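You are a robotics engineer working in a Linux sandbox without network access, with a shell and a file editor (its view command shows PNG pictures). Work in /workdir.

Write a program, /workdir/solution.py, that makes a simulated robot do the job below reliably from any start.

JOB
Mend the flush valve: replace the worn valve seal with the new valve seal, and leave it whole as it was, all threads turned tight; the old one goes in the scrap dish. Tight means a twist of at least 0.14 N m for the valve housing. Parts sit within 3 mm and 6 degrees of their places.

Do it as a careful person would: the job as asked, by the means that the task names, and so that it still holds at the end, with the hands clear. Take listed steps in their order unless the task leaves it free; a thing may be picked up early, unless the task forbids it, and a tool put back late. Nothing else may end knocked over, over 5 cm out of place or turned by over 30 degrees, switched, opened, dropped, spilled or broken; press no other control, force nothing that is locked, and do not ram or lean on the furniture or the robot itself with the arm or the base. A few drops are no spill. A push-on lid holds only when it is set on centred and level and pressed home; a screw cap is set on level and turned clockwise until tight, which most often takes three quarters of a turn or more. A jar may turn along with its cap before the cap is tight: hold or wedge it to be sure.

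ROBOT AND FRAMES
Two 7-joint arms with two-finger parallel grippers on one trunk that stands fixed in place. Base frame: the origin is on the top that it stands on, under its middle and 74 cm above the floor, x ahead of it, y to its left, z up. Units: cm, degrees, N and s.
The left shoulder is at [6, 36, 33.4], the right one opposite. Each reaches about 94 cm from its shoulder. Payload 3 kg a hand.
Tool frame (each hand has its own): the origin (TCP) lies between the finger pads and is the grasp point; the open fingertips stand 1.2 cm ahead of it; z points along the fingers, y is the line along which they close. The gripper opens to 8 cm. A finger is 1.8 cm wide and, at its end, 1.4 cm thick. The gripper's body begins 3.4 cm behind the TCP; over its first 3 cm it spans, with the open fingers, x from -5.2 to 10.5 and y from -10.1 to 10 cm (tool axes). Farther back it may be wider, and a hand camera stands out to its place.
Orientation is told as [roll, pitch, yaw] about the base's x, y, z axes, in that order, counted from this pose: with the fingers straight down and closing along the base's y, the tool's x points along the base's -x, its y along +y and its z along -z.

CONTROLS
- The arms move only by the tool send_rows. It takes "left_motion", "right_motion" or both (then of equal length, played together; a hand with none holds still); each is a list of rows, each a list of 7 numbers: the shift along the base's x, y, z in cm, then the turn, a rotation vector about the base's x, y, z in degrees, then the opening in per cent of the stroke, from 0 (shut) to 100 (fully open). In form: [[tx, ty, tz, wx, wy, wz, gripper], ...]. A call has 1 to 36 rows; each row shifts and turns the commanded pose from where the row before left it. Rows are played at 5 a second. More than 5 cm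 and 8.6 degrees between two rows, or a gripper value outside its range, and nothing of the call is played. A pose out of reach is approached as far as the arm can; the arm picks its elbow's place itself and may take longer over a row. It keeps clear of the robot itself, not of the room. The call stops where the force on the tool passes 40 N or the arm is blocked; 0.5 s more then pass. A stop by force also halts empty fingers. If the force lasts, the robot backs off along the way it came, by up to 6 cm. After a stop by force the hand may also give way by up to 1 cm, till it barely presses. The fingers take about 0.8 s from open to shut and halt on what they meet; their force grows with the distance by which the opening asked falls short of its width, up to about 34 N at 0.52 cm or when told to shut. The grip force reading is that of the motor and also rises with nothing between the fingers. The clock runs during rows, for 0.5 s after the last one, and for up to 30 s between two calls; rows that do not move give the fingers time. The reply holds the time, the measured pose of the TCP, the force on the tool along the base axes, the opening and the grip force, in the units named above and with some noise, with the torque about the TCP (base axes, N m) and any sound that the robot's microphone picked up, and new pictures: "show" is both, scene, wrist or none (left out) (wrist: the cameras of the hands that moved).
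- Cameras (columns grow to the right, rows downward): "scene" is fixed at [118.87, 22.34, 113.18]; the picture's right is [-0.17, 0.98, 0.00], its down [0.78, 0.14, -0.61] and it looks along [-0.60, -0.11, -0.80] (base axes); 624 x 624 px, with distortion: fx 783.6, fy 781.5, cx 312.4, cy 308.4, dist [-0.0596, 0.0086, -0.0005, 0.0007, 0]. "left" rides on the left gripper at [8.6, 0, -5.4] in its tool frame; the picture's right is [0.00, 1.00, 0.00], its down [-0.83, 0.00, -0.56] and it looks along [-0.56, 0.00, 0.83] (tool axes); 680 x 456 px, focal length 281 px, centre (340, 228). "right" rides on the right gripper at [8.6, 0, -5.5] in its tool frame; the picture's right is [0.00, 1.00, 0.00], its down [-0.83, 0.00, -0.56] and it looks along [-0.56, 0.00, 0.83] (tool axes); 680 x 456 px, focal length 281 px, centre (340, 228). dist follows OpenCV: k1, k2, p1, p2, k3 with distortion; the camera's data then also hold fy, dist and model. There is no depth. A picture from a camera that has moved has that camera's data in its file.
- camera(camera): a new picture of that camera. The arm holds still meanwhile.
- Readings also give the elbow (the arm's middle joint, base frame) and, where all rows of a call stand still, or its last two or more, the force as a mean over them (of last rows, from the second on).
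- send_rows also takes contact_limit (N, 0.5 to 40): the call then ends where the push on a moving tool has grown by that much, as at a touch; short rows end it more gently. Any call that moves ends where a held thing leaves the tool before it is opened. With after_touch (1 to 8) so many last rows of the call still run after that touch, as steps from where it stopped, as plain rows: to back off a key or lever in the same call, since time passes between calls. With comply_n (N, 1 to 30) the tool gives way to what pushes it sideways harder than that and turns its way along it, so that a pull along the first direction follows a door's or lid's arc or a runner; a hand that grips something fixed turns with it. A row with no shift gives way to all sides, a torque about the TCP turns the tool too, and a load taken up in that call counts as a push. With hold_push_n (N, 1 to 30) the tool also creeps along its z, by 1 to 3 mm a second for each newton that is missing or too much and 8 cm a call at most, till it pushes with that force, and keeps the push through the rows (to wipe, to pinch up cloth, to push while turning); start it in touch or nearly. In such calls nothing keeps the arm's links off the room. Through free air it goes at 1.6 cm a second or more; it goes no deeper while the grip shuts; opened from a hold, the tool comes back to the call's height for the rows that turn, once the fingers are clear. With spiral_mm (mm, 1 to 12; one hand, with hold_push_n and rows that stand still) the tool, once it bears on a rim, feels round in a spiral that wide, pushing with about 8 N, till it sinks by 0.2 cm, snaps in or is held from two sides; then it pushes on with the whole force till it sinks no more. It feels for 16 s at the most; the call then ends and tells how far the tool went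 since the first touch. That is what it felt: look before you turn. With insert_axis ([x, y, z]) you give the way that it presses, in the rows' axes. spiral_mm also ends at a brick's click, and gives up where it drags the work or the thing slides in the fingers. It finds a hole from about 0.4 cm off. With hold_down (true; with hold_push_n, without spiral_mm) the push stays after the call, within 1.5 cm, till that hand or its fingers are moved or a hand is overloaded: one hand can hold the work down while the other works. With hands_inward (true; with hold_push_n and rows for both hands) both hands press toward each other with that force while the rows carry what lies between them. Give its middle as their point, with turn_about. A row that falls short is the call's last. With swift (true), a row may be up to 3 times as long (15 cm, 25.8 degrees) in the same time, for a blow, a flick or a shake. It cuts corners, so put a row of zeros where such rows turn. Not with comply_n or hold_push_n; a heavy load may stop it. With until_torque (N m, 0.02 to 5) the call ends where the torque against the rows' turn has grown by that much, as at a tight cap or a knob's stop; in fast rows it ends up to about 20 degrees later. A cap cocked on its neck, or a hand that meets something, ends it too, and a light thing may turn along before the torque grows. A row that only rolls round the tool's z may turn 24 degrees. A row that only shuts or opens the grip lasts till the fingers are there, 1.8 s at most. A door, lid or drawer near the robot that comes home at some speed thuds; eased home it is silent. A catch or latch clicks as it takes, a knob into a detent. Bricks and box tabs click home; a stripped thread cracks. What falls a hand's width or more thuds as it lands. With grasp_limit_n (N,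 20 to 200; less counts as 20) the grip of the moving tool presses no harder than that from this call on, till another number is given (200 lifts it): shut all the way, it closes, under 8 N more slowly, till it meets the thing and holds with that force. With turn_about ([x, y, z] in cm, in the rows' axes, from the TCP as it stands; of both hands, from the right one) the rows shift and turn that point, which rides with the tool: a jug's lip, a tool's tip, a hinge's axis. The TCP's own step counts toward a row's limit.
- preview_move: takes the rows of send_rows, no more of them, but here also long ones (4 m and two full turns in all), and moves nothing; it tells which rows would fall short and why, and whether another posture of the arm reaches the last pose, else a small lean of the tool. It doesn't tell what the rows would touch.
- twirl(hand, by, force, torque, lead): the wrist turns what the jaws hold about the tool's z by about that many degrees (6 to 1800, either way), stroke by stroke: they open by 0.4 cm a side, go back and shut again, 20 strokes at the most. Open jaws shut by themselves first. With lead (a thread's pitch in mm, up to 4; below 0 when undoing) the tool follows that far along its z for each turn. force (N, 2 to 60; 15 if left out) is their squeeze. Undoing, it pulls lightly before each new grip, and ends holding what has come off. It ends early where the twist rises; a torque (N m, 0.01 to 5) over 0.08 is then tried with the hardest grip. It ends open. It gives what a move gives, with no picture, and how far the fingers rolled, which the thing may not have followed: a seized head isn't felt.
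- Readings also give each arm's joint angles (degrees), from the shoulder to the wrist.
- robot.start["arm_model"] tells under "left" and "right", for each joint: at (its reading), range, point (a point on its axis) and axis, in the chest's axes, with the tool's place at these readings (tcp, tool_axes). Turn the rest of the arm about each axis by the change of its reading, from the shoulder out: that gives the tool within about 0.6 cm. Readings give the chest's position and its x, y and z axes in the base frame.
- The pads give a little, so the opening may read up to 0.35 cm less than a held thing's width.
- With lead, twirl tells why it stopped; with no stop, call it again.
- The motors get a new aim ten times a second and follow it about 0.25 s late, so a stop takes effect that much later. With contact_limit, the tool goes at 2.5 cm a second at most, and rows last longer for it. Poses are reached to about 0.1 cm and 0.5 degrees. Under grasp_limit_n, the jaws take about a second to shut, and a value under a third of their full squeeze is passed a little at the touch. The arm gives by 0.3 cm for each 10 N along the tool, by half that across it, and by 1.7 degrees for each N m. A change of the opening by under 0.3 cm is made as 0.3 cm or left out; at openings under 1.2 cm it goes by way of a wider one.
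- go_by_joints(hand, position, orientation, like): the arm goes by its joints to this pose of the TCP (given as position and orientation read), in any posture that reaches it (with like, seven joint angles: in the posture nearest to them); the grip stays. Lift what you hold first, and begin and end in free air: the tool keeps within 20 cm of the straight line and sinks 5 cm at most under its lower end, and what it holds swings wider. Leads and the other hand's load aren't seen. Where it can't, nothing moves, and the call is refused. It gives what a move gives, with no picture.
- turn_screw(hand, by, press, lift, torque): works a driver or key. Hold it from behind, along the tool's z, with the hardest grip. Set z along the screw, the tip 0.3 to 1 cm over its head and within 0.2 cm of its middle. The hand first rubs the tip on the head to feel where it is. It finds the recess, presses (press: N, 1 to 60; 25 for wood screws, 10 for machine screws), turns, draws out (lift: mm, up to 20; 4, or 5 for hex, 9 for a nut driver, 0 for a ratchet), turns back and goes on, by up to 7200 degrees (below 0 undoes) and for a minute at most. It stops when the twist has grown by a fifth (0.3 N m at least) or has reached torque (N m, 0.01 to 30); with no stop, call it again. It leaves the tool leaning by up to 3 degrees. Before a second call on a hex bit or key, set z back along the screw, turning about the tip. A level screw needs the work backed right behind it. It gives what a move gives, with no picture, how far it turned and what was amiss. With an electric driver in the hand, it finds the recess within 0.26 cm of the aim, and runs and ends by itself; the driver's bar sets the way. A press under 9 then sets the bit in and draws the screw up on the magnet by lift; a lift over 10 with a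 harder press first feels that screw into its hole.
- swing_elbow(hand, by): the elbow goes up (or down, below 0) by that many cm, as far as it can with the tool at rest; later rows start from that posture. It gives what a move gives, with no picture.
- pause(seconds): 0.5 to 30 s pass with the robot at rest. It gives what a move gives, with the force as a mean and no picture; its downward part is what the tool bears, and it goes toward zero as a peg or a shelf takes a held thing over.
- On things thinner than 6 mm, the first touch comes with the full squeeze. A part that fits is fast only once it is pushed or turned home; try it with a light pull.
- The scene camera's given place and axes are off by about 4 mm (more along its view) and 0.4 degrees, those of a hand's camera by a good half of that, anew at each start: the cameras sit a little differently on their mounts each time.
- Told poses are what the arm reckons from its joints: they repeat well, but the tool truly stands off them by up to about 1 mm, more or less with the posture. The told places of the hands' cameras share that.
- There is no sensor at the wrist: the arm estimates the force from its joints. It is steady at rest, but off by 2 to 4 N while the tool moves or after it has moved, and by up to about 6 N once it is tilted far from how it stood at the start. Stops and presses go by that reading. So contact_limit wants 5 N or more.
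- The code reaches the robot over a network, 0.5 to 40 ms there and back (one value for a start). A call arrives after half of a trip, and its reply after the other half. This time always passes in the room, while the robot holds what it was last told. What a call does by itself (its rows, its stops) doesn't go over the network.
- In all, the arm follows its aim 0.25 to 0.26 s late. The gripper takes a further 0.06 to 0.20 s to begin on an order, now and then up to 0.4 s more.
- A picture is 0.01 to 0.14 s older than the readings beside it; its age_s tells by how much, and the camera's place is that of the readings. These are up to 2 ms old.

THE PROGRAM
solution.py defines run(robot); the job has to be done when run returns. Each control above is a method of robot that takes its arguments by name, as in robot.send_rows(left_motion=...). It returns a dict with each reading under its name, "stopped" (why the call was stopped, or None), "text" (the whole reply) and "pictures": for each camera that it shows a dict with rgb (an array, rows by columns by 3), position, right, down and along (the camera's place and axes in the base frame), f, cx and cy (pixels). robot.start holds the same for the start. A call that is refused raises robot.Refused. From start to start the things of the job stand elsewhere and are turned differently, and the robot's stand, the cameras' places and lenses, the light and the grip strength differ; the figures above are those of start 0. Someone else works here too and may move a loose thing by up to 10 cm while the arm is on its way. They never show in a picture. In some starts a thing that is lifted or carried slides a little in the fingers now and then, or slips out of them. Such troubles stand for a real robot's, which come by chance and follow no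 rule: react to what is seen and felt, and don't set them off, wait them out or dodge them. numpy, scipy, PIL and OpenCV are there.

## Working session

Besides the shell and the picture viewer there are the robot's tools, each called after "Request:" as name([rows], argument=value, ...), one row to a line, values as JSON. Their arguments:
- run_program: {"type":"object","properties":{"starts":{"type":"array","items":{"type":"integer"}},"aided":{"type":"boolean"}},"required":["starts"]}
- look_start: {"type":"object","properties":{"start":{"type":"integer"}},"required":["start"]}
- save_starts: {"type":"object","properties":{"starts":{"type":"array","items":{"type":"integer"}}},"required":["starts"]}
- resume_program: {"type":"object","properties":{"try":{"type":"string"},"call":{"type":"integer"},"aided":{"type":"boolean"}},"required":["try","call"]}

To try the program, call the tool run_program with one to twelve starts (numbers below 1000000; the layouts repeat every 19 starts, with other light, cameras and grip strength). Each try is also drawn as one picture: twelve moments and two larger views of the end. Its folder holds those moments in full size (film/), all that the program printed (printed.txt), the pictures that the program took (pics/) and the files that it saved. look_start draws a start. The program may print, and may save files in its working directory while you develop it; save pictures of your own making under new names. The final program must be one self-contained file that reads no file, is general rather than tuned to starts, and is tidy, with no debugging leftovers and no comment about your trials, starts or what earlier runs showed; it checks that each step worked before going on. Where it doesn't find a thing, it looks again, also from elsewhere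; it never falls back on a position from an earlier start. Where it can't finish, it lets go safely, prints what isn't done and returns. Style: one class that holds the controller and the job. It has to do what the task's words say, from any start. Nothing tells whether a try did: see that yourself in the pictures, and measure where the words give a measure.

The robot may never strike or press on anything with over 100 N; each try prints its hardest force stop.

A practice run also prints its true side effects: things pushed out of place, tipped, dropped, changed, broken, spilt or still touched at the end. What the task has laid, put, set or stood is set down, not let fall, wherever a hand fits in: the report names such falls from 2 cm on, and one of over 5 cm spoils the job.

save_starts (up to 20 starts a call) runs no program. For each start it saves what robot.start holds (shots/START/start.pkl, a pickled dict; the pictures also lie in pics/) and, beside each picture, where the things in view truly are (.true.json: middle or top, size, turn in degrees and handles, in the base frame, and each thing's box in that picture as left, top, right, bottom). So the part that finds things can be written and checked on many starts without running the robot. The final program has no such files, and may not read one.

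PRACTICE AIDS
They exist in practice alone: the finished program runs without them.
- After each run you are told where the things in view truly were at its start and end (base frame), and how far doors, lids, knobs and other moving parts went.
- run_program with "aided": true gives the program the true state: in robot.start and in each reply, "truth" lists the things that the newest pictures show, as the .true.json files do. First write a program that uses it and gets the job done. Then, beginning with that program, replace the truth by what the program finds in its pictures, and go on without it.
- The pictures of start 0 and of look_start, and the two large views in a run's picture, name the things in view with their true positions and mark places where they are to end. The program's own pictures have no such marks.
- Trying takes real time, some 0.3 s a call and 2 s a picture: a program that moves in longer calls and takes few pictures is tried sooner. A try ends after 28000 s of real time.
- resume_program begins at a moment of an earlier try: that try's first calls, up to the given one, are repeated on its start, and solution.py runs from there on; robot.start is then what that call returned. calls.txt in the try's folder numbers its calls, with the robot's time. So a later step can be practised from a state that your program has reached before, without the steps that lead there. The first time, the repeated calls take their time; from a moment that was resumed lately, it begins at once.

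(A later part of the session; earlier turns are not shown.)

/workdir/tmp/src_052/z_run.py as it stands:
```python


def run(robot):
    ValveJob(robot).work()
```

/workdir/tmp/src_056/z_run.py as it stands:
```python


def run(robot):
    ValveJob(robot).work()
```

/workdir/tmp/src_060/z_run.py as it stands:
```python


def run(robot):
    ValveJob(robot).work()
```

```bash
cd /workdir && cp tmp/final_060.py solution.py; d=$(ls -d runs/*_start111 | tail -1); echo $d; grep -v "^   \." $d/log.txt | cut -c1-150 | head -150
```

```text
runs/062_start111
resume (np.float64(0.010000000000002274), '/workdir/runs/061_start111/state_6_r261.pkl')
  spot#265 seal 23 [49.22 -0.41  0.  ] 0.0 err [-0.08  0.69  0.6 ] yaw 96.0 tilt 64
  spot#265 seal 23 [49.2  -0.78  0.  ] 0.0 err [-0.1   0.32  0.6 ] yaw 96.0 tilt 64
  spot#265 seal 23 [49.22 -0.41  0.  ] 0.0 err [-0.08  0.69  0.6 ] yaw 96.0 tilt 64
  spot#268 plunger 2 NOT FOUND (array([50.9,  1.6,  0. ]), 55.0, 0)
  spot#268 plunger 14 NOT FOUND (array([50.9,  1.6,  0. ]), 55.0, 0)
Setback: the plunger is not where it was
  spot#271 plunger 23 NOT FOUND (array([50.9,  1.6,  0. ]), 55.0, 0)
  spot#271 plunger 23 NOT FOUND (array([50.9,  1.6,  0. ]), 55.0, 0)
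  spot#271 plunger 23 NOT FOUND (array([50.9,  1.6,  0. ]), 55.0, 0)
  spot#274 plunger 31 NOT FOUND (array([50.9,  1.6,  0. ]), 55.0, 0)
  spot#274 plunger 31 NOT FOUND (array([50.9,  1.6,  0. ]), 55.0, 0)
  spot#274 plunger 31 NOT FOUND (array([50.9,  1.6,  0. ]), 55.0, 0)
  spot#277 plunger 39 NOT FOUND (array([50.9,  1.6,  0. ]), 55.0, 0)
  spot#277 plunger 39 NOT FOUND (array([50.9,  1.6,  0. ]), 55.0, 0)
  spot#277 plunger 39 NOT FOUND (array([50.9,  1.6,  0. ]), 55.0, 0)
  spot#280 plunger 47 NOT FOUND (array([50.9,  1.6,  0. ]), 55.0, 0)
  spot#280 plunger 47 NOT FOUND (array([50.9,  1.6,  0. ]), 55.0, 0)
  spot#280 plunger 47 NOT FOUND (array([50.9,  1.6,  0. ]), 55.0, 0)
  spot#283 plunger 55 NOT FOUND (array([50.9,  1.6,  0. ]), 55.0, 0)
  spot#283 plunger 55 NOT FOUND (array([50.9,  1.6,  0. ]), 55.0, 0)
  spot#283 plunger 55 NOT FOUND (array([50.9,  1.6,  0. ]), 55.0, 0)
Setback: the plunger is nowhere to be seen
  spot#286 plunger 23 NOT FOUND (array([50.9,  1.6,  0. ]), 55.0, 0)
  spot#286 plunger 23 NOT FOUND (array([50.9,  1.6,  0. ]), 55.0, 0)
  spot#286 plunger 23 NOT FOUND (array([50.9,  1.6,  0. ]), 55.0, 0)
  spot#289 plunger 31 NOT FOUND (array([50.9,  1.6,  0. ]), 55.0, 0)
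  spot#289 plunger 31 NOT FOUND (array([50.9,  1.6,  0. ]), 55.0, 0)
  spot#289 plunger 31 NOT FOUND (array([50.9,  1.6,  0. ]), 55.0, 0)
  spot#292 plunger 39 NOT FOUND (array([50.9,  1.6,  0. ]), 55.0, 0)
  spot#292 plunger 39 NOT FOUND (array([50.9,  1.6,  0. ]), 55.0, 0)
  spot#292 plunger 39 NOT FOUND (array([50.9,  1.6,  0. ]), 55.0, 0)
  spot#295 plunger 47 NOT FOUND (array([50.9,  1.6,  0. ]), 55.0, 0)
  spot#295 plunger 47 NOT FOUND (array([50.9,  1.6,  0. ]), 55.0, 0)
  spot#295 plunger 47 NOT FOUND (array([50.9,  1.6,  0. ]), 55.0, 0)
  spot#298 plunger 55 NOT FOUND (array([50.9,  1.6,  0. ]), 55.0, 0)
  spot#298 plunger 55 NOT FOUND (array([50.9,  1.6,  0. ]), 55.0, 0)
  spot#298 plunger 55 NOT FOUND (array([50.9,  1.6,  0. ]), 55.0, 0)
Setback: the plunger is nowhere to be seen
STEP get
  POSTURE right [ -2.   -7.7  60.  124.  -28.5  70.4 -65.7] -> [ 41.  18.   5. 129. 104.   8.  63.]
  -> [ 38.3  18.5   6.8 129.4 104.    7.1  62.1] True
  spot#304 seal 2 NOT FOUND (array([49.3, -1.1, -0.6]), 96.0, 64)
  spot#304 seal 14 NOT FOUND (array([49.3, -1.1, -0.6]), 96.0, 64)
Setback: the seal is not where it was
  spot#308 plunger 23 NOT FOUND (array([50.9,  1.6,  0. ]), 55.0, 0)
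  spot#308 plunger 23 NOT FOUND (array([50.9,  1.6,  0. ]), 55.0, 0)
  spot#308 plunger 23 NOT FOUND (array([50.9,  1.6,  0. ]), 55.0, 0)
  spot#311 plunger 31 NOT FOUND (array([50.9,  1.6,  0. ]), 55.0, 0)
  spot#311 plunger 31 NOT FOUND (array([50.9,  1.6,  0. ]), 55.0, 0)
  spot#311 plunger 31 NOT FOUND (array([50.9,  1.6,  0. ]), 55.0, 0)
  spot#314 plunger 39 NOT FOUND (array([50.9,  1.6,  0. ]), 55.0, 0)
  spot#314 plunger 39 NOT FOUND (array([50.9,  1.6,  0. ]), 55.0, 0)
  spot#314 plunger 39 NOT FOUND (array([50.9,  1.6,  0. ]), 55.0, 0)
  spot#317 plunger 47 NOT FOUND (array([50.9,  1.6,  0. ]), 55.0, 0)
  spot#317 plunger 47 NOT FOUND (array([50.9,  1.6,  0. ]), 55.0, 0)
  spot#317 plunger 47 NOT FOUND (array([50.9,  1.6,  0. ]), 55.0, 0)
  spot#320 plunger 55 NOT FOUND (array([50.9,  1.6,  0. ]), 55.0, 0)
  spot#320 plunger 55 NOT FOUND (array([50.9,  1.6,  0. ]), 55.0, 0)
  spot#320 plunger 55 NOT FOUND (array([50.9,  1.6,  0. ]), 55.0, 0)
Setback: the plunger is nowhere to be seen
  spot#323 plunger 23 NOT FOUND (array([50.9,  1.6,  0. ]), 55.0, 0)
  spot#323 plunger 23 NOT FOUND (array([50.9,  1.6,  0. ]), 55.0, 0)
  spot#323 plunger 23 NOT FOUND (array([50.9,  1.6,  0. ]), 55.0, 0)
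  spot#326 plunger 31 NOT FOUND (array([50.9,  1.6,  0. ]), 55.0, 0)
  spot#326 plunger 31 NOT FOUND (array([50.9,  1.6,  0. ]), 55.0, 0)
  spot#326 plunger 31 NOT FOUND (array([50.9,  1.6,  0. ]), 55.0, 0)
  spot#329 plunger 39 NOT FOUND (array([50.9,  1.6,  0. ]), 55.0, 0)
  spot#329 plunger 39 NOT FOUND (array([50.9,  1.6,  0. ]), 55.0, 0)
  spot#329 plunger 39 NOT FOUND (array([50.9,  1.6,  0. ]), 55.0, 0)
  spot#332 plunger 47 NOT FOUND (array([50.9,  1.6,  0. ]), 55.0, 0)
  spot#332 plunger 47 NOT FOUND (array([50.9,  1.6,  0. ]), 55.0, 0)
  spot#332 plunger 47 NOT FOUND (array([50.9,  1.6,  0. ]), 55.0, 0)
  spot#335 plunger 55 NOT FOUND (array([50.9,  1.6,  0. ]), 55.0, 0)
  spot#335 plunger 55 NOT FOUND (array([50.9,  1.6,  0. ]), 55.0, 0)
  spot#335 plunger 55 NOT FOUND (array([50.9,  1.6,  0. ]), 55.0, 0)
Setback: the plunger is nowhere to be seen
  spot#338 plunger 23 NOT FOUND (array([50.9,  1.6,  0. ]), 55.0, 0)
  spot#338 plunger 23 NOT FOUND (array([50.9,  1.6,  0. ]), 55.0, 0)
  spot#338 plunger 23 NOT FOUND (array([50.9,  1.6,  0. ]), 55.0, 0)
  spot#341 plunger 31 NOT FOUND (array([50.9,  1.6,  0. ]), 55.0, 0)
  spot#341 plunger 31 NOT FOUND (array([50.9,  1.6,  0. ]), 55.0, 0)
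  spot#341 plunger 31 NOT FOUND (array([50.9,  1.6,  0. ]), 55.0, 0)
  spot#344 plunger 39 NOT FOUND (array([50.9,  1.6,  0. ]), 55.0, 0)
  spot#344 plunger 39 NOT FOUND (array([50.9,  1.6,  0. ]), 55.0, 0)
  spot#344 plunger 39 NOT FOUND (array([50.9,  1.6,  0. ]), 55.0, 0)
  spot#347 plunger 47 NOT FOUND (array([50.9,  1.6,  0. ]), 55.0, 0)
  spot#347 plunger 47 NOT FOUND (array([50.9,  1.6,  0. ]), 55.0, 0)
  spot#347 plunger 47 NOT FOUND (array([50.9,  1.6,  0. ]), 55.0, 0)
  spot#350 plunger 55 NOT FOUND (array([50.9,  1.6,  0. ]), 55.0, 0)
  spot#350 plunger 55 NOT FOUND (array([50.9,  1.6,  0. ]), 55.0, 0)
  spot#350 plunger 55 NOT FOUND (array([50.9,  1.6,  0. ]), 55.0, 0)
Setback: the plunger is nowhere to be seen
```

```bash
cd /workdir && ls && cmp solution.py tmp/final_060.py && echo same && diff -r src tmp/src_060 | head -300
```

```text
__pycache__
dev
pics
runs
shots
solution.py
src
start0
surv
tmp
same
diff -r src/a_head.py tmp/src_060/a_head.py
39c39
<                "housing": [(2.9, 10.2)], "plunger": [(2.2, 6.4)], "base": [(2.9, 3.4), (0.5, 13.8)]}
---
>                "housing": [(2.9, 10.2)], "plunger": [(2.2, 6.4)]}
diff -r src/a_xmodels.py tmp/src_060/a_xmodels.py
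28d27
< PLATE = np.array([5.75, 4.15, 1.1])  # half the length and width of the valve's plate, and its top
diff -r src/c_kin.py tmp/src_060/c_kin.py
118c118
<     def margin(self, hand, joints, other, skip=(), close_work=False, posts=()):
---
>     def margin(self, hand, joints, other, skip=(), close_work=False):
127c127
<         gaps = self.room(centres, skip, (*KEEP_OUT, *posts)) - radii - 1.0
---
>         gaps = self.room(centres, skip, KEEP_OUT) - radii - 1.0
diff -r src/e_see.py tmp/src_060/e_see.py
72c72
<         guess = make_pose(at_height(around, self.floor_at(name, around)), self.things.get(name, np.eye(4))[:3, :3])
---
>         guess = make_pose(at_height(around, 0), self.things.get(name, np.eye(4))[:3, :3])
78,81c78
<         floor = self.floor_at(name, pose[:3, 3])
<         if floor != guess[2, 3]:
<             pose = fit(views, solids, lifted_to(pose, floor), ON_TABLE[:2])
<         if "seal" in name and not self.floor_at(name, pose[:3, 3], 2.5):
---
>         if "seal" in name:
diff -r src/f_plan.py tmp/src_060/f_plan.py
7,13d6
<     def floor_at(self, name, place, rim=0.0):
<         """The height at which a loose part rests at a place: on the table, or on the valve's plate."""
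<         if name not in SEATS or "valve" not in self.things:
<             return 0.0
<         on_valve = np.linalg.inv(self.things["valve"]) @ [*place[:2], 0, 1]
<         return PLATE[2] * (abs(on_valve[:2]) < PLATE[:2] + rim).all()
< 
31,32d23
<         if name != "valve" and not on_rod and np.linalg.norm(pose[:3, 3] - self.place("valve")) < 9:
<             return self.options_by_valve(name, pose[2, 3], paths, hands)
35,48d25
< 
<     def options_by_valve(self, name, floor, paths, hands):
<         """Those for a part on the valve's plate, or beside it with room for the fingertips.
< 
<         The valve's place is well known, so the hand may come closer to it than to other things.
<         """
<         def fingers_fit(grip):
<             reach = (GRIPS[self.grip_kind(name)][1] / 2 + 1.8) * grip[:3, 1]
<             return all(self.floor_at(name, grip[:3, 3] + side * reach, 0.8) < floor + 0.5 for side in (-1, 1))
< 
<         posts = [(*self.place("valve")[:2], radius - 0.7, height + top)
<                  for part, height in self.stack.items() for radius, top in THING_POSTS[part]]
<         options = self.either_hand(paths, hands, skip=(name, "valve", "tray"), posts=posts)
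<         return [option for option in options if fingers_fit(option["path"][-1])]
diff -r src/h_job.py tmp/src_060/h_job.py
44c44
<     def make_room(self, in_the_way=False):
---
>     def make_room(self):
52c52
<         here = -1.0 if carrier or in_the_way else self.elbow_room(self.place("valve"))
---
>         here = -1.0 if carrier else self.elbow_room(self.place("valve"))
diff -r src/i_run.py tmp/src_060/i_run.py
24,34d23
<     def clear_round(self, hand, part):
<         """Take away what a fallen part leans on, or what leaves no way to it, and look for it anew."""
<         gap, neighbour = min((np.linalg.norm((self.place(name) - self.place(part))[:2]), name)
<                              for name in self.things if name in ("valve", *LYING) and name != part)
<         if gap < 4.5 and neighbour != "valve" or gap < 11 and self.lift_option(part) is None:
<             if neighbour == "valve":
<                 self.make_room(in_the_way=True)
<             else:
<                 self.park(self.pick(neighbour, lambda: self.lift_option(neighbour)))
<             self.hunt(hand, part)
< 
46,52c35,36
<                 if name in SEATS and name in self.things:
<                     self.clear_round(hand, name)
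<                     if name in TILTS:
<                         self.examine(name)
<             for part in SEATS:
<                 if part not in self.tilts:
<                     self.put_aside(part)
---
>                 if name in TILTS and name in self.things:
>                     self.examine(name)
54c38
<                 return
---
>                 break
56c40,43
<         raise RuntimeError("a part that has fallen over does not stay on its foot")
---
>         else:
>             raise RuntimeError("a part that has fallen over does not stay on its foot")
>         for part in SEATS:
>             self.put_aside(part)
```

```bash
cd /workdir && wc -l src/* && cat tmp/build.sh && cat dev/p4.py && cat dev/d1.py
```

```text
   186 src/a_head.py
   161 src/a_view.py
    87 src/a_xmodels.py
    43 src/b_init.py
   175 src/c_kin.py
   209 src/d_motion.py
   209 src/e_see.py
   124 src/f_plan.py
   189 src/g_hand.py
   485 src/h_job.py
    80 src/i_run.py
     4 src/z_run.py
  1952 total
#!/bin/bash
cd /workdir; cat src/[a-y]_*.py ${@:-src/z_run.py} > solution.py; python -m py_compile solution.py && wc -l solution.py
def main(j):
    j.step=6
    _print('recover',any(j.attempt(j.recover) for _ in range(3)),j.tilts,j.tr('seal'),j.tr('plunger'))
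    for off in ((-4.2,1),(0,-4.5),(3.8,-2.5)):
        box_={}
        def get(): box_['h']=j.bring('seal')
        print('STEP get'); ok=j.carry_out(get)
        V=np.linalg.inv(j.things['valve'])
        _print('brought',ok,j.reading['clock'])
        if not ok: return
        h=box_['h']; p=(j.things['valve']@[*off,15.2,1])[:3]
        j.move(h,j.tool_over(h,at_height(p,18)),1); j.move(h,j.tool_over(h,p),1)
        j.opening[h]=100; j.send(h,j.aim[h][None].repeat(6,0)); j.attempt(j.lose,h,'seal')
        j.robot.camera(camera='scene'); j.robot.camera(camera=h); t=j.tr('seal'); _print('dropped',off,(V@[*t[0],1])[:3],t[2]); print('STEP dropped',off,(V@[*t[0],1])[:3],t[2])
        _print('recover',any(j.attempt(j.recover) for _ in range(3)),j.tilts,j.things.get('seal',np.eye(4))[:3,3],j.tr('seal'))
    _print('fit',j.carry_out(j.fit_seal),j.tr('seal'),j.tr('valve'))

import pickle, time, glob, traceback
np.set_printoptions(precision=2,suppress=True,linewidth=200)
_log=open('log.txt','w'); _print=print
def print(*a): _print(*a,file=_log,flush=True)
TRUE={"valve":"valve base","seal":"new valve seal","worn seal":"worn valve seal","plunger":"valve plunger","housing":"valve housing","button":"flush button","dish":"scrap dish"}
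class Proxy:
    def __init__(s,robot): s.r=robot; s.start=robot.start; s.Refused=robot.Refused; s.n=0; s.truth={}; s.upd(robot.start)
    def upd(s,r):
        for t in (r.get('truth') or []):
            if t['name'] not in s.truth or 'foot_top_z' in t: s.truth[t['name']]=t
    def __getattr__(s,k):
        def f(**a):
            try: r=getattr(s.r,k)(**a)
            except s.Refused as e: print('  REFUSED',k,str(e)[:200]); raise
            s.n+=1; s.upd(r)
            if k=='preview_move':
                if 'short' in r['text']: print('  PREVIEW',r['text'][:300])
            elif k!='camera':
                h='left' if 'left_motion' in a or a.get('hand')=='left' else 'right'
                ex=' '.join(l for l in r['text'].split('\n') if not l.startswith(("left_","right_","chest","clock","left joints","right joints","stops so","head pan")))
                o={x:(np.round(y).astype(int).tolist() if x=='like' else y) for x,y in a.items() if not x.endswith(('motion','position','orientation','hand'))}
                print(f"   .{s.n} {r['clock']:.0f}s {h[0]} {len(a.get(h+'_motion',[]))} {o or ''} p{r[h+'_position']} o{r[h+'_orientation']} f{r[h+'_force']} tz{r[h+'_ft_torque'][2]} w{r[h+'_gripper_width']} {ex[:260]}")
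            return r
        return f
class Dev(ValveJob):
    def tr(s,name):
        t=s.robot.truth.get(TRUE.get(name))
        if not t or 'foot_top_z' not in t: return None
        return np.array([*t['centre'][:2],t['foot_top_z'][0]]),t['yaw'],t['tilt']
    def snap(s,hand):
        v=super().snap(hand)
        pickle.dump(dict({k:x for k,x in v.items() if k!='tint'},truth=dict(s.robot.truth),things=dict(s.things),stack=dict(s.stack),loads=pickle.loads(pickle.dumps(s.loads)),width=s.width(hand)),open(f'v{s.robot.n:03d}.pkl','wb'))
        return v
    def spot(s,views,name,around,radius):
        ok=super().spot(views,name,around,radius)
        t=s.tr(name)
        if ok: print(f'  spot#{s.robot.n}',name,radius,s.place(name),round(yaw_of(s.things[name]),1),*(('err',s.place(name)-t[0],'yaw',t[1],'tilt',t[2]) if t else ()))
        else: print(f'  spot#{s.robot.n}',name,radius,'NOT FOUND',t)
        return ok
    def showload(s,view,tag):
        l=s.loads[view['hand']]; p=view['tool']@l['grip']; t=s.tr(l['name'])
        print(f'  {tag}#{s.robot.n}',l['name'],p[:3,3],'up',p[:2,2],*(('err',p[:3,3]-t[0],'yaw',round(yaw_of(p)),t[1],'tilt',t[2]) if t else ()))
    def learn_load(s,view): super().learn_load(view); s.showload(view,'learn')
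    def check_load(s,view): super().check_load(view); s.showload(view,'check')
    def stroke(s,h,d,p,r):
        a=super().stroke(h,d,p,r); print('  stroke',d,p,'along',round(a,1),'screwed',round(s.screwed),'housing',s.tr('housing')); return a
    def change_posture(s,o):
        print('  POSTURE',o['hand'],s.joints(o['hand']),'->',np.round(o['trace'][0])); r=super().change_posture(o); print("  ->",s.joints(o["hand"]),r); return r
    def key(s,r): return (r['clock'],*r['left_joint angles'],*r['right_joint angles'])
    def save(s,k,tag=''):
        s.step=k
        pickle.dump((s.key(s.reading),k,s.robot.n,s.robot.truth,{a:b for a,b in s.__dict__.items() if a not in('robot','reading')}),open(f'state_{k}{tag}.pkl','wb'))
        if not tag: pickle.dump(dict(s.__dict__,robot=None,reading={a:b for a,b in s.reading.items() if a!='pictures'}),open(f'full_{k}.pkl','wb'))
    def recover(s):
        if hasattr(s,'step'): s.save(s.step,f'_r{s.robot.n}')
        pickle.dump(dict(s.__dict__,robot=None,reading={a:b for a,b in s.reading.items() if a!='pictures'}),open(f'full_r{s.robot.n}.pkl','wb')); super().recover()
def run(robot):
    p=Proxy(robot); first=0
    if robot.start['clock']>0:
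        j=Dev.__new__(Dev); j.robot=p; j.reading=dict(robot.start); best=None
        for f in sorted(glob.glob('/workdir/runs/*/state_*.pkl'))[::-1]:
            d=pickle.load(open(f,'rb')); e=np.abs(np.subtract(d[0],j.key(robot.start)))[1:].max()+.1*abs(d[0][0]-robot.start['clock'])
            if best is None or e<best[0]: best=(e,f,d)
        print('resume',best[:2]); _,first,p.n,p.truth,state=best[2]; j.lost=[]; j.shunned=[]; j.tilts={}; j.markings=None; j.dice=np.random.default_rng(0); j.__dict__.update(state)
        if '_r' in best[1].split('/')[-1] and 'main' not in globals(): any(j.attempt(j.recover) for _ in range(3))
    else: j=Dev(p)
    if 'main' in globals(): return main(j)
    for k,(title,step) in enumerate(j.steps()):
        if k<first: continue
        j.save(k); print('STEP',k,title,'call',p.n,'t',j.reading['clock'])
        try: ok=j.carry_out(step)
        except Exception:
            print(traceback.format_exc()); _print(traceback.format_exc()[-300:]); ok=False
        if not ok: _print('FAILED',title); print('FAILED',title); break
    for c in ('scene','left','right'): p.camera(camera=c)
    print('END',*[(n,*j.tr(n)) for n in TRUE if j.tr(n)])
```

```bash
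cd /workdir && cat src/a_head.py src/a_xmodels.py src/b_init.py
```

```text
"""Mend the flush valve: strip it, change its seal and build it up again.

Lengths are in cm, angles in degrees, forces in N; poses are 4 x 4 matrices in the base frame.
"""
import itertools

import cv2
import numpy as np
from scipy import ndimage
from scipy.spatial.transform import Rotation

HANDS = ("left", "right")
OTHER = {"left": "right", "right": "left"}
SIDEWAYS = np.array([0.0, 1.0, 0.0])
UP = np.array([0.0, 0.0, 1.0])
FINGERS_DOWN = np.diag([-1.0, 1.0, -1.0])
AZIMUTHS = np.arange(0.0, 360.0, 15.0)
FINGERTIPS = 1.25  # how far they stand ahead of the grasp point
STIFFNESS = 21.0  # N for each cm that the arm and the pads give along the tool
HOLD_STIFFNESS = 33.0  # the same for a level hand that holds the valve down
UNEASE = np.array([0.003, 0.008, 0.006, 0.004, 0.005, 0.003, 0.004])  # a degree off mid-range
REST = (25.0, 66.0, 46.0)  # where the left hand waits; the right one waits opposite
LOOKOUTS = [(24.0, 8.0, 46.0), (55.0, 5.0, 44.0), (52.0, 42.0, 44.0)]

# Balls that cover the right wrist and hand (the left is their mirror image):
# x, y, z in the tool frame, and radius.
HAND_BALLS = np.array(
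    [(0, 0, -b, 4.9) for b in (13.5, 19, 25)]
    + [(0, y, -b, 2.4) for y in (-8, -4, 0, 4, 8) for b in (5.4, 8.5)]
    + [(0, y, -b, 1.4) for y in (-4.8, 4.8) for b in (0, 2.5)]
    + [(0, -7, -13, 2.8), (-4, 0, -6, 2.2), (9.3, 0, -6.3, 2.0), (5.5, 0, -8, 1.2)])
# Upright cylinders that cover the trunk and the arms' columns: x, y, radius, top.
TRUNK_POSTS = [(1, 0, 7.5, 16), (-3, 0, 3.0, 120),
               (6, 36, 7, 36), (1, 36, 11, 8), (6, -36, 7, 36), (1, -36, 11, 8)]
KEEP_OUT = [(6, 36, 9.8, 13), (6, -36, 9.8, 13)]  # the berth that the arms give their columns
# The same for the things of the job: radius, top.
THING_POSTS = {"valve": [(6.6, 1.1), (2.9, 14.3)], "dish": [(7.2, 2.2)], "tray": [(7.2, 1.1)],
               "seal": [(2.2, 1.8)], "worn seal": [(2.2, 1.8)], "button": [(2.1, 1.9)],
               "housing": [(2.9, 10.2)], "plunger": [(2.2, 6.4)], "base": [(2.9, 3.4), (0.5, 13.8)]}

# The map of the table top: corner, cell size and number of cells along x, y and z.
MAP_CORNER = np.array([-30.0, -90.0, 0.0])
MAP_CELL = 1.5
MAP_SHAPE = (88, 121, 32)
TALLEST = 28.0  # taken as the height of whatever cannot be seen over


def first(items):
    return next(iter(items), None)


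def cross_matrix(axis):
    return np.cross(np.eye(3), axis)


def spin(axis, degrees):
    """Rotation matrices about one unit axis."""
    k = cross_matrix(axis)
    angle = np.radians(np.asarray(degrees, float))[..., None, None]
    return np.eye(3) + np.sin(angle) * k + (1 - np.cos(angle)) * (k @ k)


def apply(matrix, vector):
    return (matrix @ np.asarray(vector)[..., None])[..., 0]


def transposed(matrix):
    return np.swapaxes(matrix, -1, -2)


def wrapped(degrees, period=360):
    return (degrees + period / 2) % period - period / 2


def heading(azimuth):
    return apply(spin(UP, azimuth), np.array([1.0, 0.0, 0.0]))


def at_height(place, z):
    return np.array([place[0], place[1], z], float)


def make_pose(position, rotation):
    position, rotation = np.asarray(position, float), np.asarray(rotation, float)
    pose = np.zeros(np.broadcast_shapes(position.shape[:-1], rotation.shape[:-2]) + (4, 4))
    pose[..., :3, :3], pose[..., :3, 3], pose[..., 3, 3] = rotation, position, 1
    return pose


def hand_pose(position, azimuth, lean=0.0):
    """The hand leans from upright till it points along the azimuth; its camera is on that side."""
    return make_pose(position, spin(UP, azimuth + 180) @ spin(SIDEWAYS, lean) @ FINGERS_DOWN)


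def stance(pose):
    """The azimuth and the lean of a hand."""
    azimuth = np.degrees(np.arctan2(pose[1, 1], pose[0, 1])) + 90
    return azimuth, np.degrees(np.arctan2(pose[:3, 2] @ heading(azimuth), -pose[2, 2]))


def roll_pitch_yaw(pose):
    """The orientation of a hand as the robot tells it."""
    turn = pose[:3, :3] @ FINGERS_DOWN
    yaw = np.degrees(np.arctan2(turn[1, 0], turn[0, 0]))
    rest = spin(UP, -yaw) @ turn
    return [*np.degrees(np.arctan2(-rest[[1, 2], [2, 0]], rest[[1, 0], [1, 0]])).tolist(), float(yaw)]


def on_side(hand, point):
    return np.multiply(point, (1, 1 if hand == "left" else -1, 1))


def shifted(pose, shift):
    return make_pose(pose[..., :3, 3] + shift, pose[..., :3, :3])


def lifted_to(pose, z):
    return shifted(pose, UP * (z - pose[2, 3]))


def turn_between(first, second):
    return Rotation.from_matrix(second[:3, :3] @ first[:3, :3].T).as_rotvec(degrees=True)


def mismatch(first, second):
    """How far poses are apart, a turn of 4 degrees counting as about 1 cm."""
    return np.linalg.norm((first - second)[..., :3, :], axis=-2) @ (10, 10, 0, 1)


def line(first, second, step=4.0, turn_step=8.0):
    """Evenly spaced poses from just after the first up to the second."""
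    shift, turn = second[:3, 3] - first[:3, 3], turn_between(first, second)
    count = int(np.ceil(max(np.linalg.norm(shift) / step, np.linalg.norm(turn) / turn_step, 1)))
    part = np.arange(1, count + 1)[:, None] / count
    turns = Rotation.from_rotvec(part * turn, degrees=True).as_matrix()
    return make_pose(first[:3, 3] + part * shift, turns @ first[:3, :3])


def polyline(*poses):
    return np.concatenate([poses[0][None]] + [line(a, b) for a, b in zip(poses, poses[1:])])


def sweep(pivot, first, second, long_way):
    """Poses that swing round an upright pivot, the hand turning the short or the long way."""
    ends = []
    for pose in (first, second):
        x, y, _ = pose[:3, 3] - pivot
        ends.append(np.array([np.hypot(x, y), np.degrees(np.arctan2(y, x)), pose[2, 3], *stance(pose)]))
    change = ends[1] - ends[0]
    twist = wrapped(change[3] - change[1])
    change[3] = change[1] + twist - 360 * np.sign(twist) * long_way
    around = np.radians(change[1]) * max(ends[0][0], ends[1][0])
    count = int(max(np.linalg.norm([change[0], around, change[2]]) / 4, np.hypot(*change[3:]) / 7.5)) + 1
    radius, bearing, z, azimuth, lean = (ends[0] + np.linspace(0, 1, count + 1)[:, None] * change).T
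    points = at_height(pivot, 0) + radius[:, None] * heading(bearing) + z[:, None] * UP
    return hand_pose(points, azimuth, lean)


def padded(paths):
    """Paths in one array, the shorter ones resting at their ends."""
    longest = max(len(path) for path in paths)
    return np.array([path[np.minimum(np.arange(longest), len(path) - 1)] for path in paths])


def ball_gaps(first, second):
    """The gap between each ball of one set and each of another; a ball is x, y, z and radius."""
    a, b = first[..., :3], second[..., :3]
    squares = (a ** 2).sum(-1)[..., :, None] + (b ** 2).sum(-1)[..., None, :] - 2 * a @ transposed(b)
    return np.sqrt(np.maximum(squares, 0)) - first[..., :, None, 3] - second[..., None, :, 3]


def angle_about(axis, first, second):
    """The turn about the axis that takes the first vector towards the second."""
    flat = (first * second).sum(-1) - (first @ axis) * (second @ axis)
    return np.degrees(np.arctan2(np.cross(first, second) @ axis, flat))


def two_turns(outer, inner, source, goal, branch):
    """Turns about two crossing axes that take source to goal, and whether there are any."""
    cosine, normal = outer @ inner, np.cross(outer, inner)
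    a = (cosine * (source @ inner) - goal @ outer) / (cosine ** 2 - 1)
    b = (cosine * (goal @ outer) - source @ inner) / (cosine ** 2 - 1)
    rest = ((goal * goal).sum(-1) - a ** 2 - b ** 2 - 2 * a * b * cosine) / (normal @ normal)
    middle = a[:, None] * outer + b[:, None] * inner
    middle += branch * np.sqrt(np.maximum(rest, 0))[:, None] * normal
    return angle_about(outer, middle, goal), angle_about(inner, source, middle), rest >= 0


# Colours as tints: their middle and how far they spread.
COLOURS = {"wood": ((0.0, 0.0, -0.2), (0.07, 0.09, 1.5)),
           "blue": ((-0.55, -0.66, -0.8), (0.33, 0.3, 1.5)),
           "red": ((0.95, -0.16, -0.5), (0.52, 0.35, 1.5)),
           "yellow": ((0.05, 0.85, -0.1), (0.3, 0.5, 1.5)),
           "brown": ((0.12, 0.07, -0.85), (0.11, 0.22, 0.8)),
           "pale": ((-0.18, -0.33, 0.0), (0.16, 0.18, 0.9)),
           "slate": ((-0.22, -0.37, -0.9), (0.17, 0.2, 0.8)),
           "black": ((-0.19, -0.33, -1.3), (0.22, 0.28, 0.9))}
OUTLINE_POINTS = 90
# The things as convex solids, top first, each with its foot at the origin.
SOLIDS = {"button": [("pale", body((2.08, 0), (2.08, 1.7), (1.9, 1.9)))],
          "housing": [("blue", body((2.8, -0.1), (2.8, 9.5), (2.1, 10.2)))],
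          "plunger": [(None, body((0.9, 3), (0.9, 6.4))), ("yellow", body((2.17, 0.55), (2.17, 2.95))),
                      (None, body((2.05, 0), (2.05, 0.5)))],
          "seal": [("red", body((2.22, 0), (2.22, 0.45), (1.92, 1.4)))],
          "worn seal": [("brown", body((2.22, 0), (2.22, 0.45), (1.92, 1.4)))],
          "base": [(None, body((0.4, 3.4), (0.4, 13.8))), (None, body((3.1, 1.1), (3.1, 2.2), (2.5, 3.4))),
                   ("slate", body((1.66, 0.3), (1.66, 1.05), stretch=(4.1, 2.5)))],
          "dish": [("black", body((1.5, 0), (1.5, 2.2), stretch=(3.85, 3.85)))]}
BUTTON_RING = [("plain", body((1.69, 1.9)))]  # the circle that is printed on the button
# Heights of the parts' feet in the whole valve, top part first, and of the tip of its rod.
SEATS = {"button": 12.4, "housing": 2.2, "plunger": 4.8, "worn seal": 3.4, "seal": 3.4, "base": 0.0}
ROD_TIP = 13.8
TRAY_FLOOR = 0.4
PLATE = np.array([5.75, 4.15, 1.1])  # half the length and width of the valve's plate, and its top
THREAD = 720.0  # degrees from where the housing catches to where it is tight
THREAD_RISE = 0.6  # how much higher it sits before that turn
STROKE = 96.0
# How things are held: height of the grip over the foot, their width, and their own height.
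GRIPS = {"button": (1.45, 4.1, 1.9), "housing": (9.2, 5.55, 10.2), "plunger": (6.1, 1.75, 6.4),
         "seal": (1.38, 4.0, 1.4), "worn seal": (1.5, 4.0, 1.4),
         "valve": (11.6, 5.55, 14.3), "base": (12.6, 0.75, 13.8), "lying button": (2.3, 4.1, 4.2),
         "lying housing": (3.1, 5.55, 5.6), "lying plunger": (2.4, 1.75, 4.4)}
# The tilts at which a part that has fallen can be told from its outline.
TILTS = {"button": (0, 90), "housing": (0, 90, 180), "plunger": (0, 90), "seal": (0, 180)}
# Parts on their side: the height of their axis, how far from their foot they are gripped,
# and how far the hand leans to stand them up.
LYING = {"button": (2.08, 0.95, 48), "housing": (2.8, 7.0, 90), "plunger": (2.15, 5.4, 80)}
LEANS = (0, 15, 30, 45, 60)  # those at which the whole valve may be gripped
ON_TABLE = np.eye(6)[[0, 1, 5]]
IN_HAND = np.eye(6)[:3]


def grip_pose(name, foot, azimuth, lean=0.0):
    """Where the hand grips a thing that stands at this place."""
    short = 0.3 * np.sin(np.radians(lean))
    return hand_pose(foot + UP * GRIPS[name][0] - short * heading(azimuth), azimuth, lean)


def tipped(part, tilt):
    """The pose of a part that lies on its side (90) or on its head (180), seen from its place."""
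    foot = (-LYING[part][1], 0, LYING[part][0]) if tilt == 90 else UP * GRIPS[part][2]
    return make_pose(foot, spin(SIDEWAYS, tilt))


def markings(view, pose):
    """A square picture, from straight above, of the dark print on a standing button."""
    x, y = np.meshgrid(*[np.linspace(-2, 2, 101)] * 2)
    centred = fit([view], BUTTON_RING, pose, ON_TABLE[:2], 0.5)
    face = placed(centred, np.stack([x, y, np.full_like(x, GRIPS["button"][2])], -1))
    light = lookup(view["tint"][..., 2], project(view, face)).astype(np.float32)
    narrow = cv2.getStructuringElement(cv2.MORPH_ELLIPSE, (25, 25))  # shadows are wider than this
    return cv2.morphologyEx(light, cv2.MORPH_BLACKHAT, narrow) * (np.hypot(x, y) < 1.48)


def holder_poses(place, azimuth, height):
    """A level hand that holds the valve at this height: above and behind it, behind it, and on it."""
    behind = at_height(place, height) - 12 * heading(azimuth)
    points = at_height(behind, 22), behind, at_height(place, height) - 0.4 * heading(azimuth)
    return hand_pose(np.array(points), azimuth, 90)


def down_to(pose, height):
    """The path straight down to a pose from this far above it."""
    return polyline(shifted(pose, UP * height), pose)


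def yaw_of(pose):
    return np.degrees(np.arctan2(pose[1, 0], pose[0, 0]))


def turned(pose, degrees):
    """The pose turned about the upright through its own origin."""
    return make_pose(pose[:3, 3], spin(UP, degrees) @ pose[:3, :3])


class ValveJob:
    """The controller of the two arms, and the job that they do."""

    def __init__(self, robot):
        self.robot = robot
        self.reading = dict(robot.start)
        self.arms = {hand: self.read_arm(hand) for hand in HANDS}
        self.aim = {hand: self.pose(hand) for hand in HANDS}
        self.opening = dict.fromkeys(HANDS, 100.0)
        self.idle_force = dict.fromkeys(HANDS, 0.0)
        self.mounts = dict.fromkeys(HANDS, np.eye(4))  # how each camera sits off its told place
        self.loads = dict.fromkeys(HANDS)  # what each hand carries, and how
        self.resting = dict.fromkeys(HANDS)  # the balls of each arm where it waits
        self.lost = []  # hands and what has slipped from them
        self.shunned = []  # hands and poses that they have failed to get to
        self.dice = np.random.default_rng(0)
        self.heard = ""
        self.free_space = np.zeros(MAP_SHAPE) + np.arange(MAP_SHAPE[2]) * MAP_CELL - TALLEST
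        self.inland = None  # how far each cell of the table top is from its edge
        self.things = {}  # poses of what stands loose on the table
        self.tilts = {}  # how far those are tipped that have fallen over
        self.markings = None  # those of the button as it sat on the valve
        self.stack = {name: z for name, z in SEATS.items() if name != "seal"}  # what is on the valve
        self.home = None  # where the valve is to be left
        self.screwed = THREAD  # how far the housing is turned on

    # ------------------------------------------------------------------ readings

    def pose(self, hand):
        turn = Rotation.from_euler("xyz", self.reading[hand + "_orientation"], degrees=True)
        return make_pose(self.reading[hand + "_position"], turn.as_matrix() @ FINGERS_DOWN)

    def joints(self, hand):
        return np.array(self.reading[hand + "_joint angles"])

    def width(self, hand):
        return self.reading[hand + "_gripper_width"]

    def standing(self, hand):
        return self.balls(hand, self.joints(hand))
```

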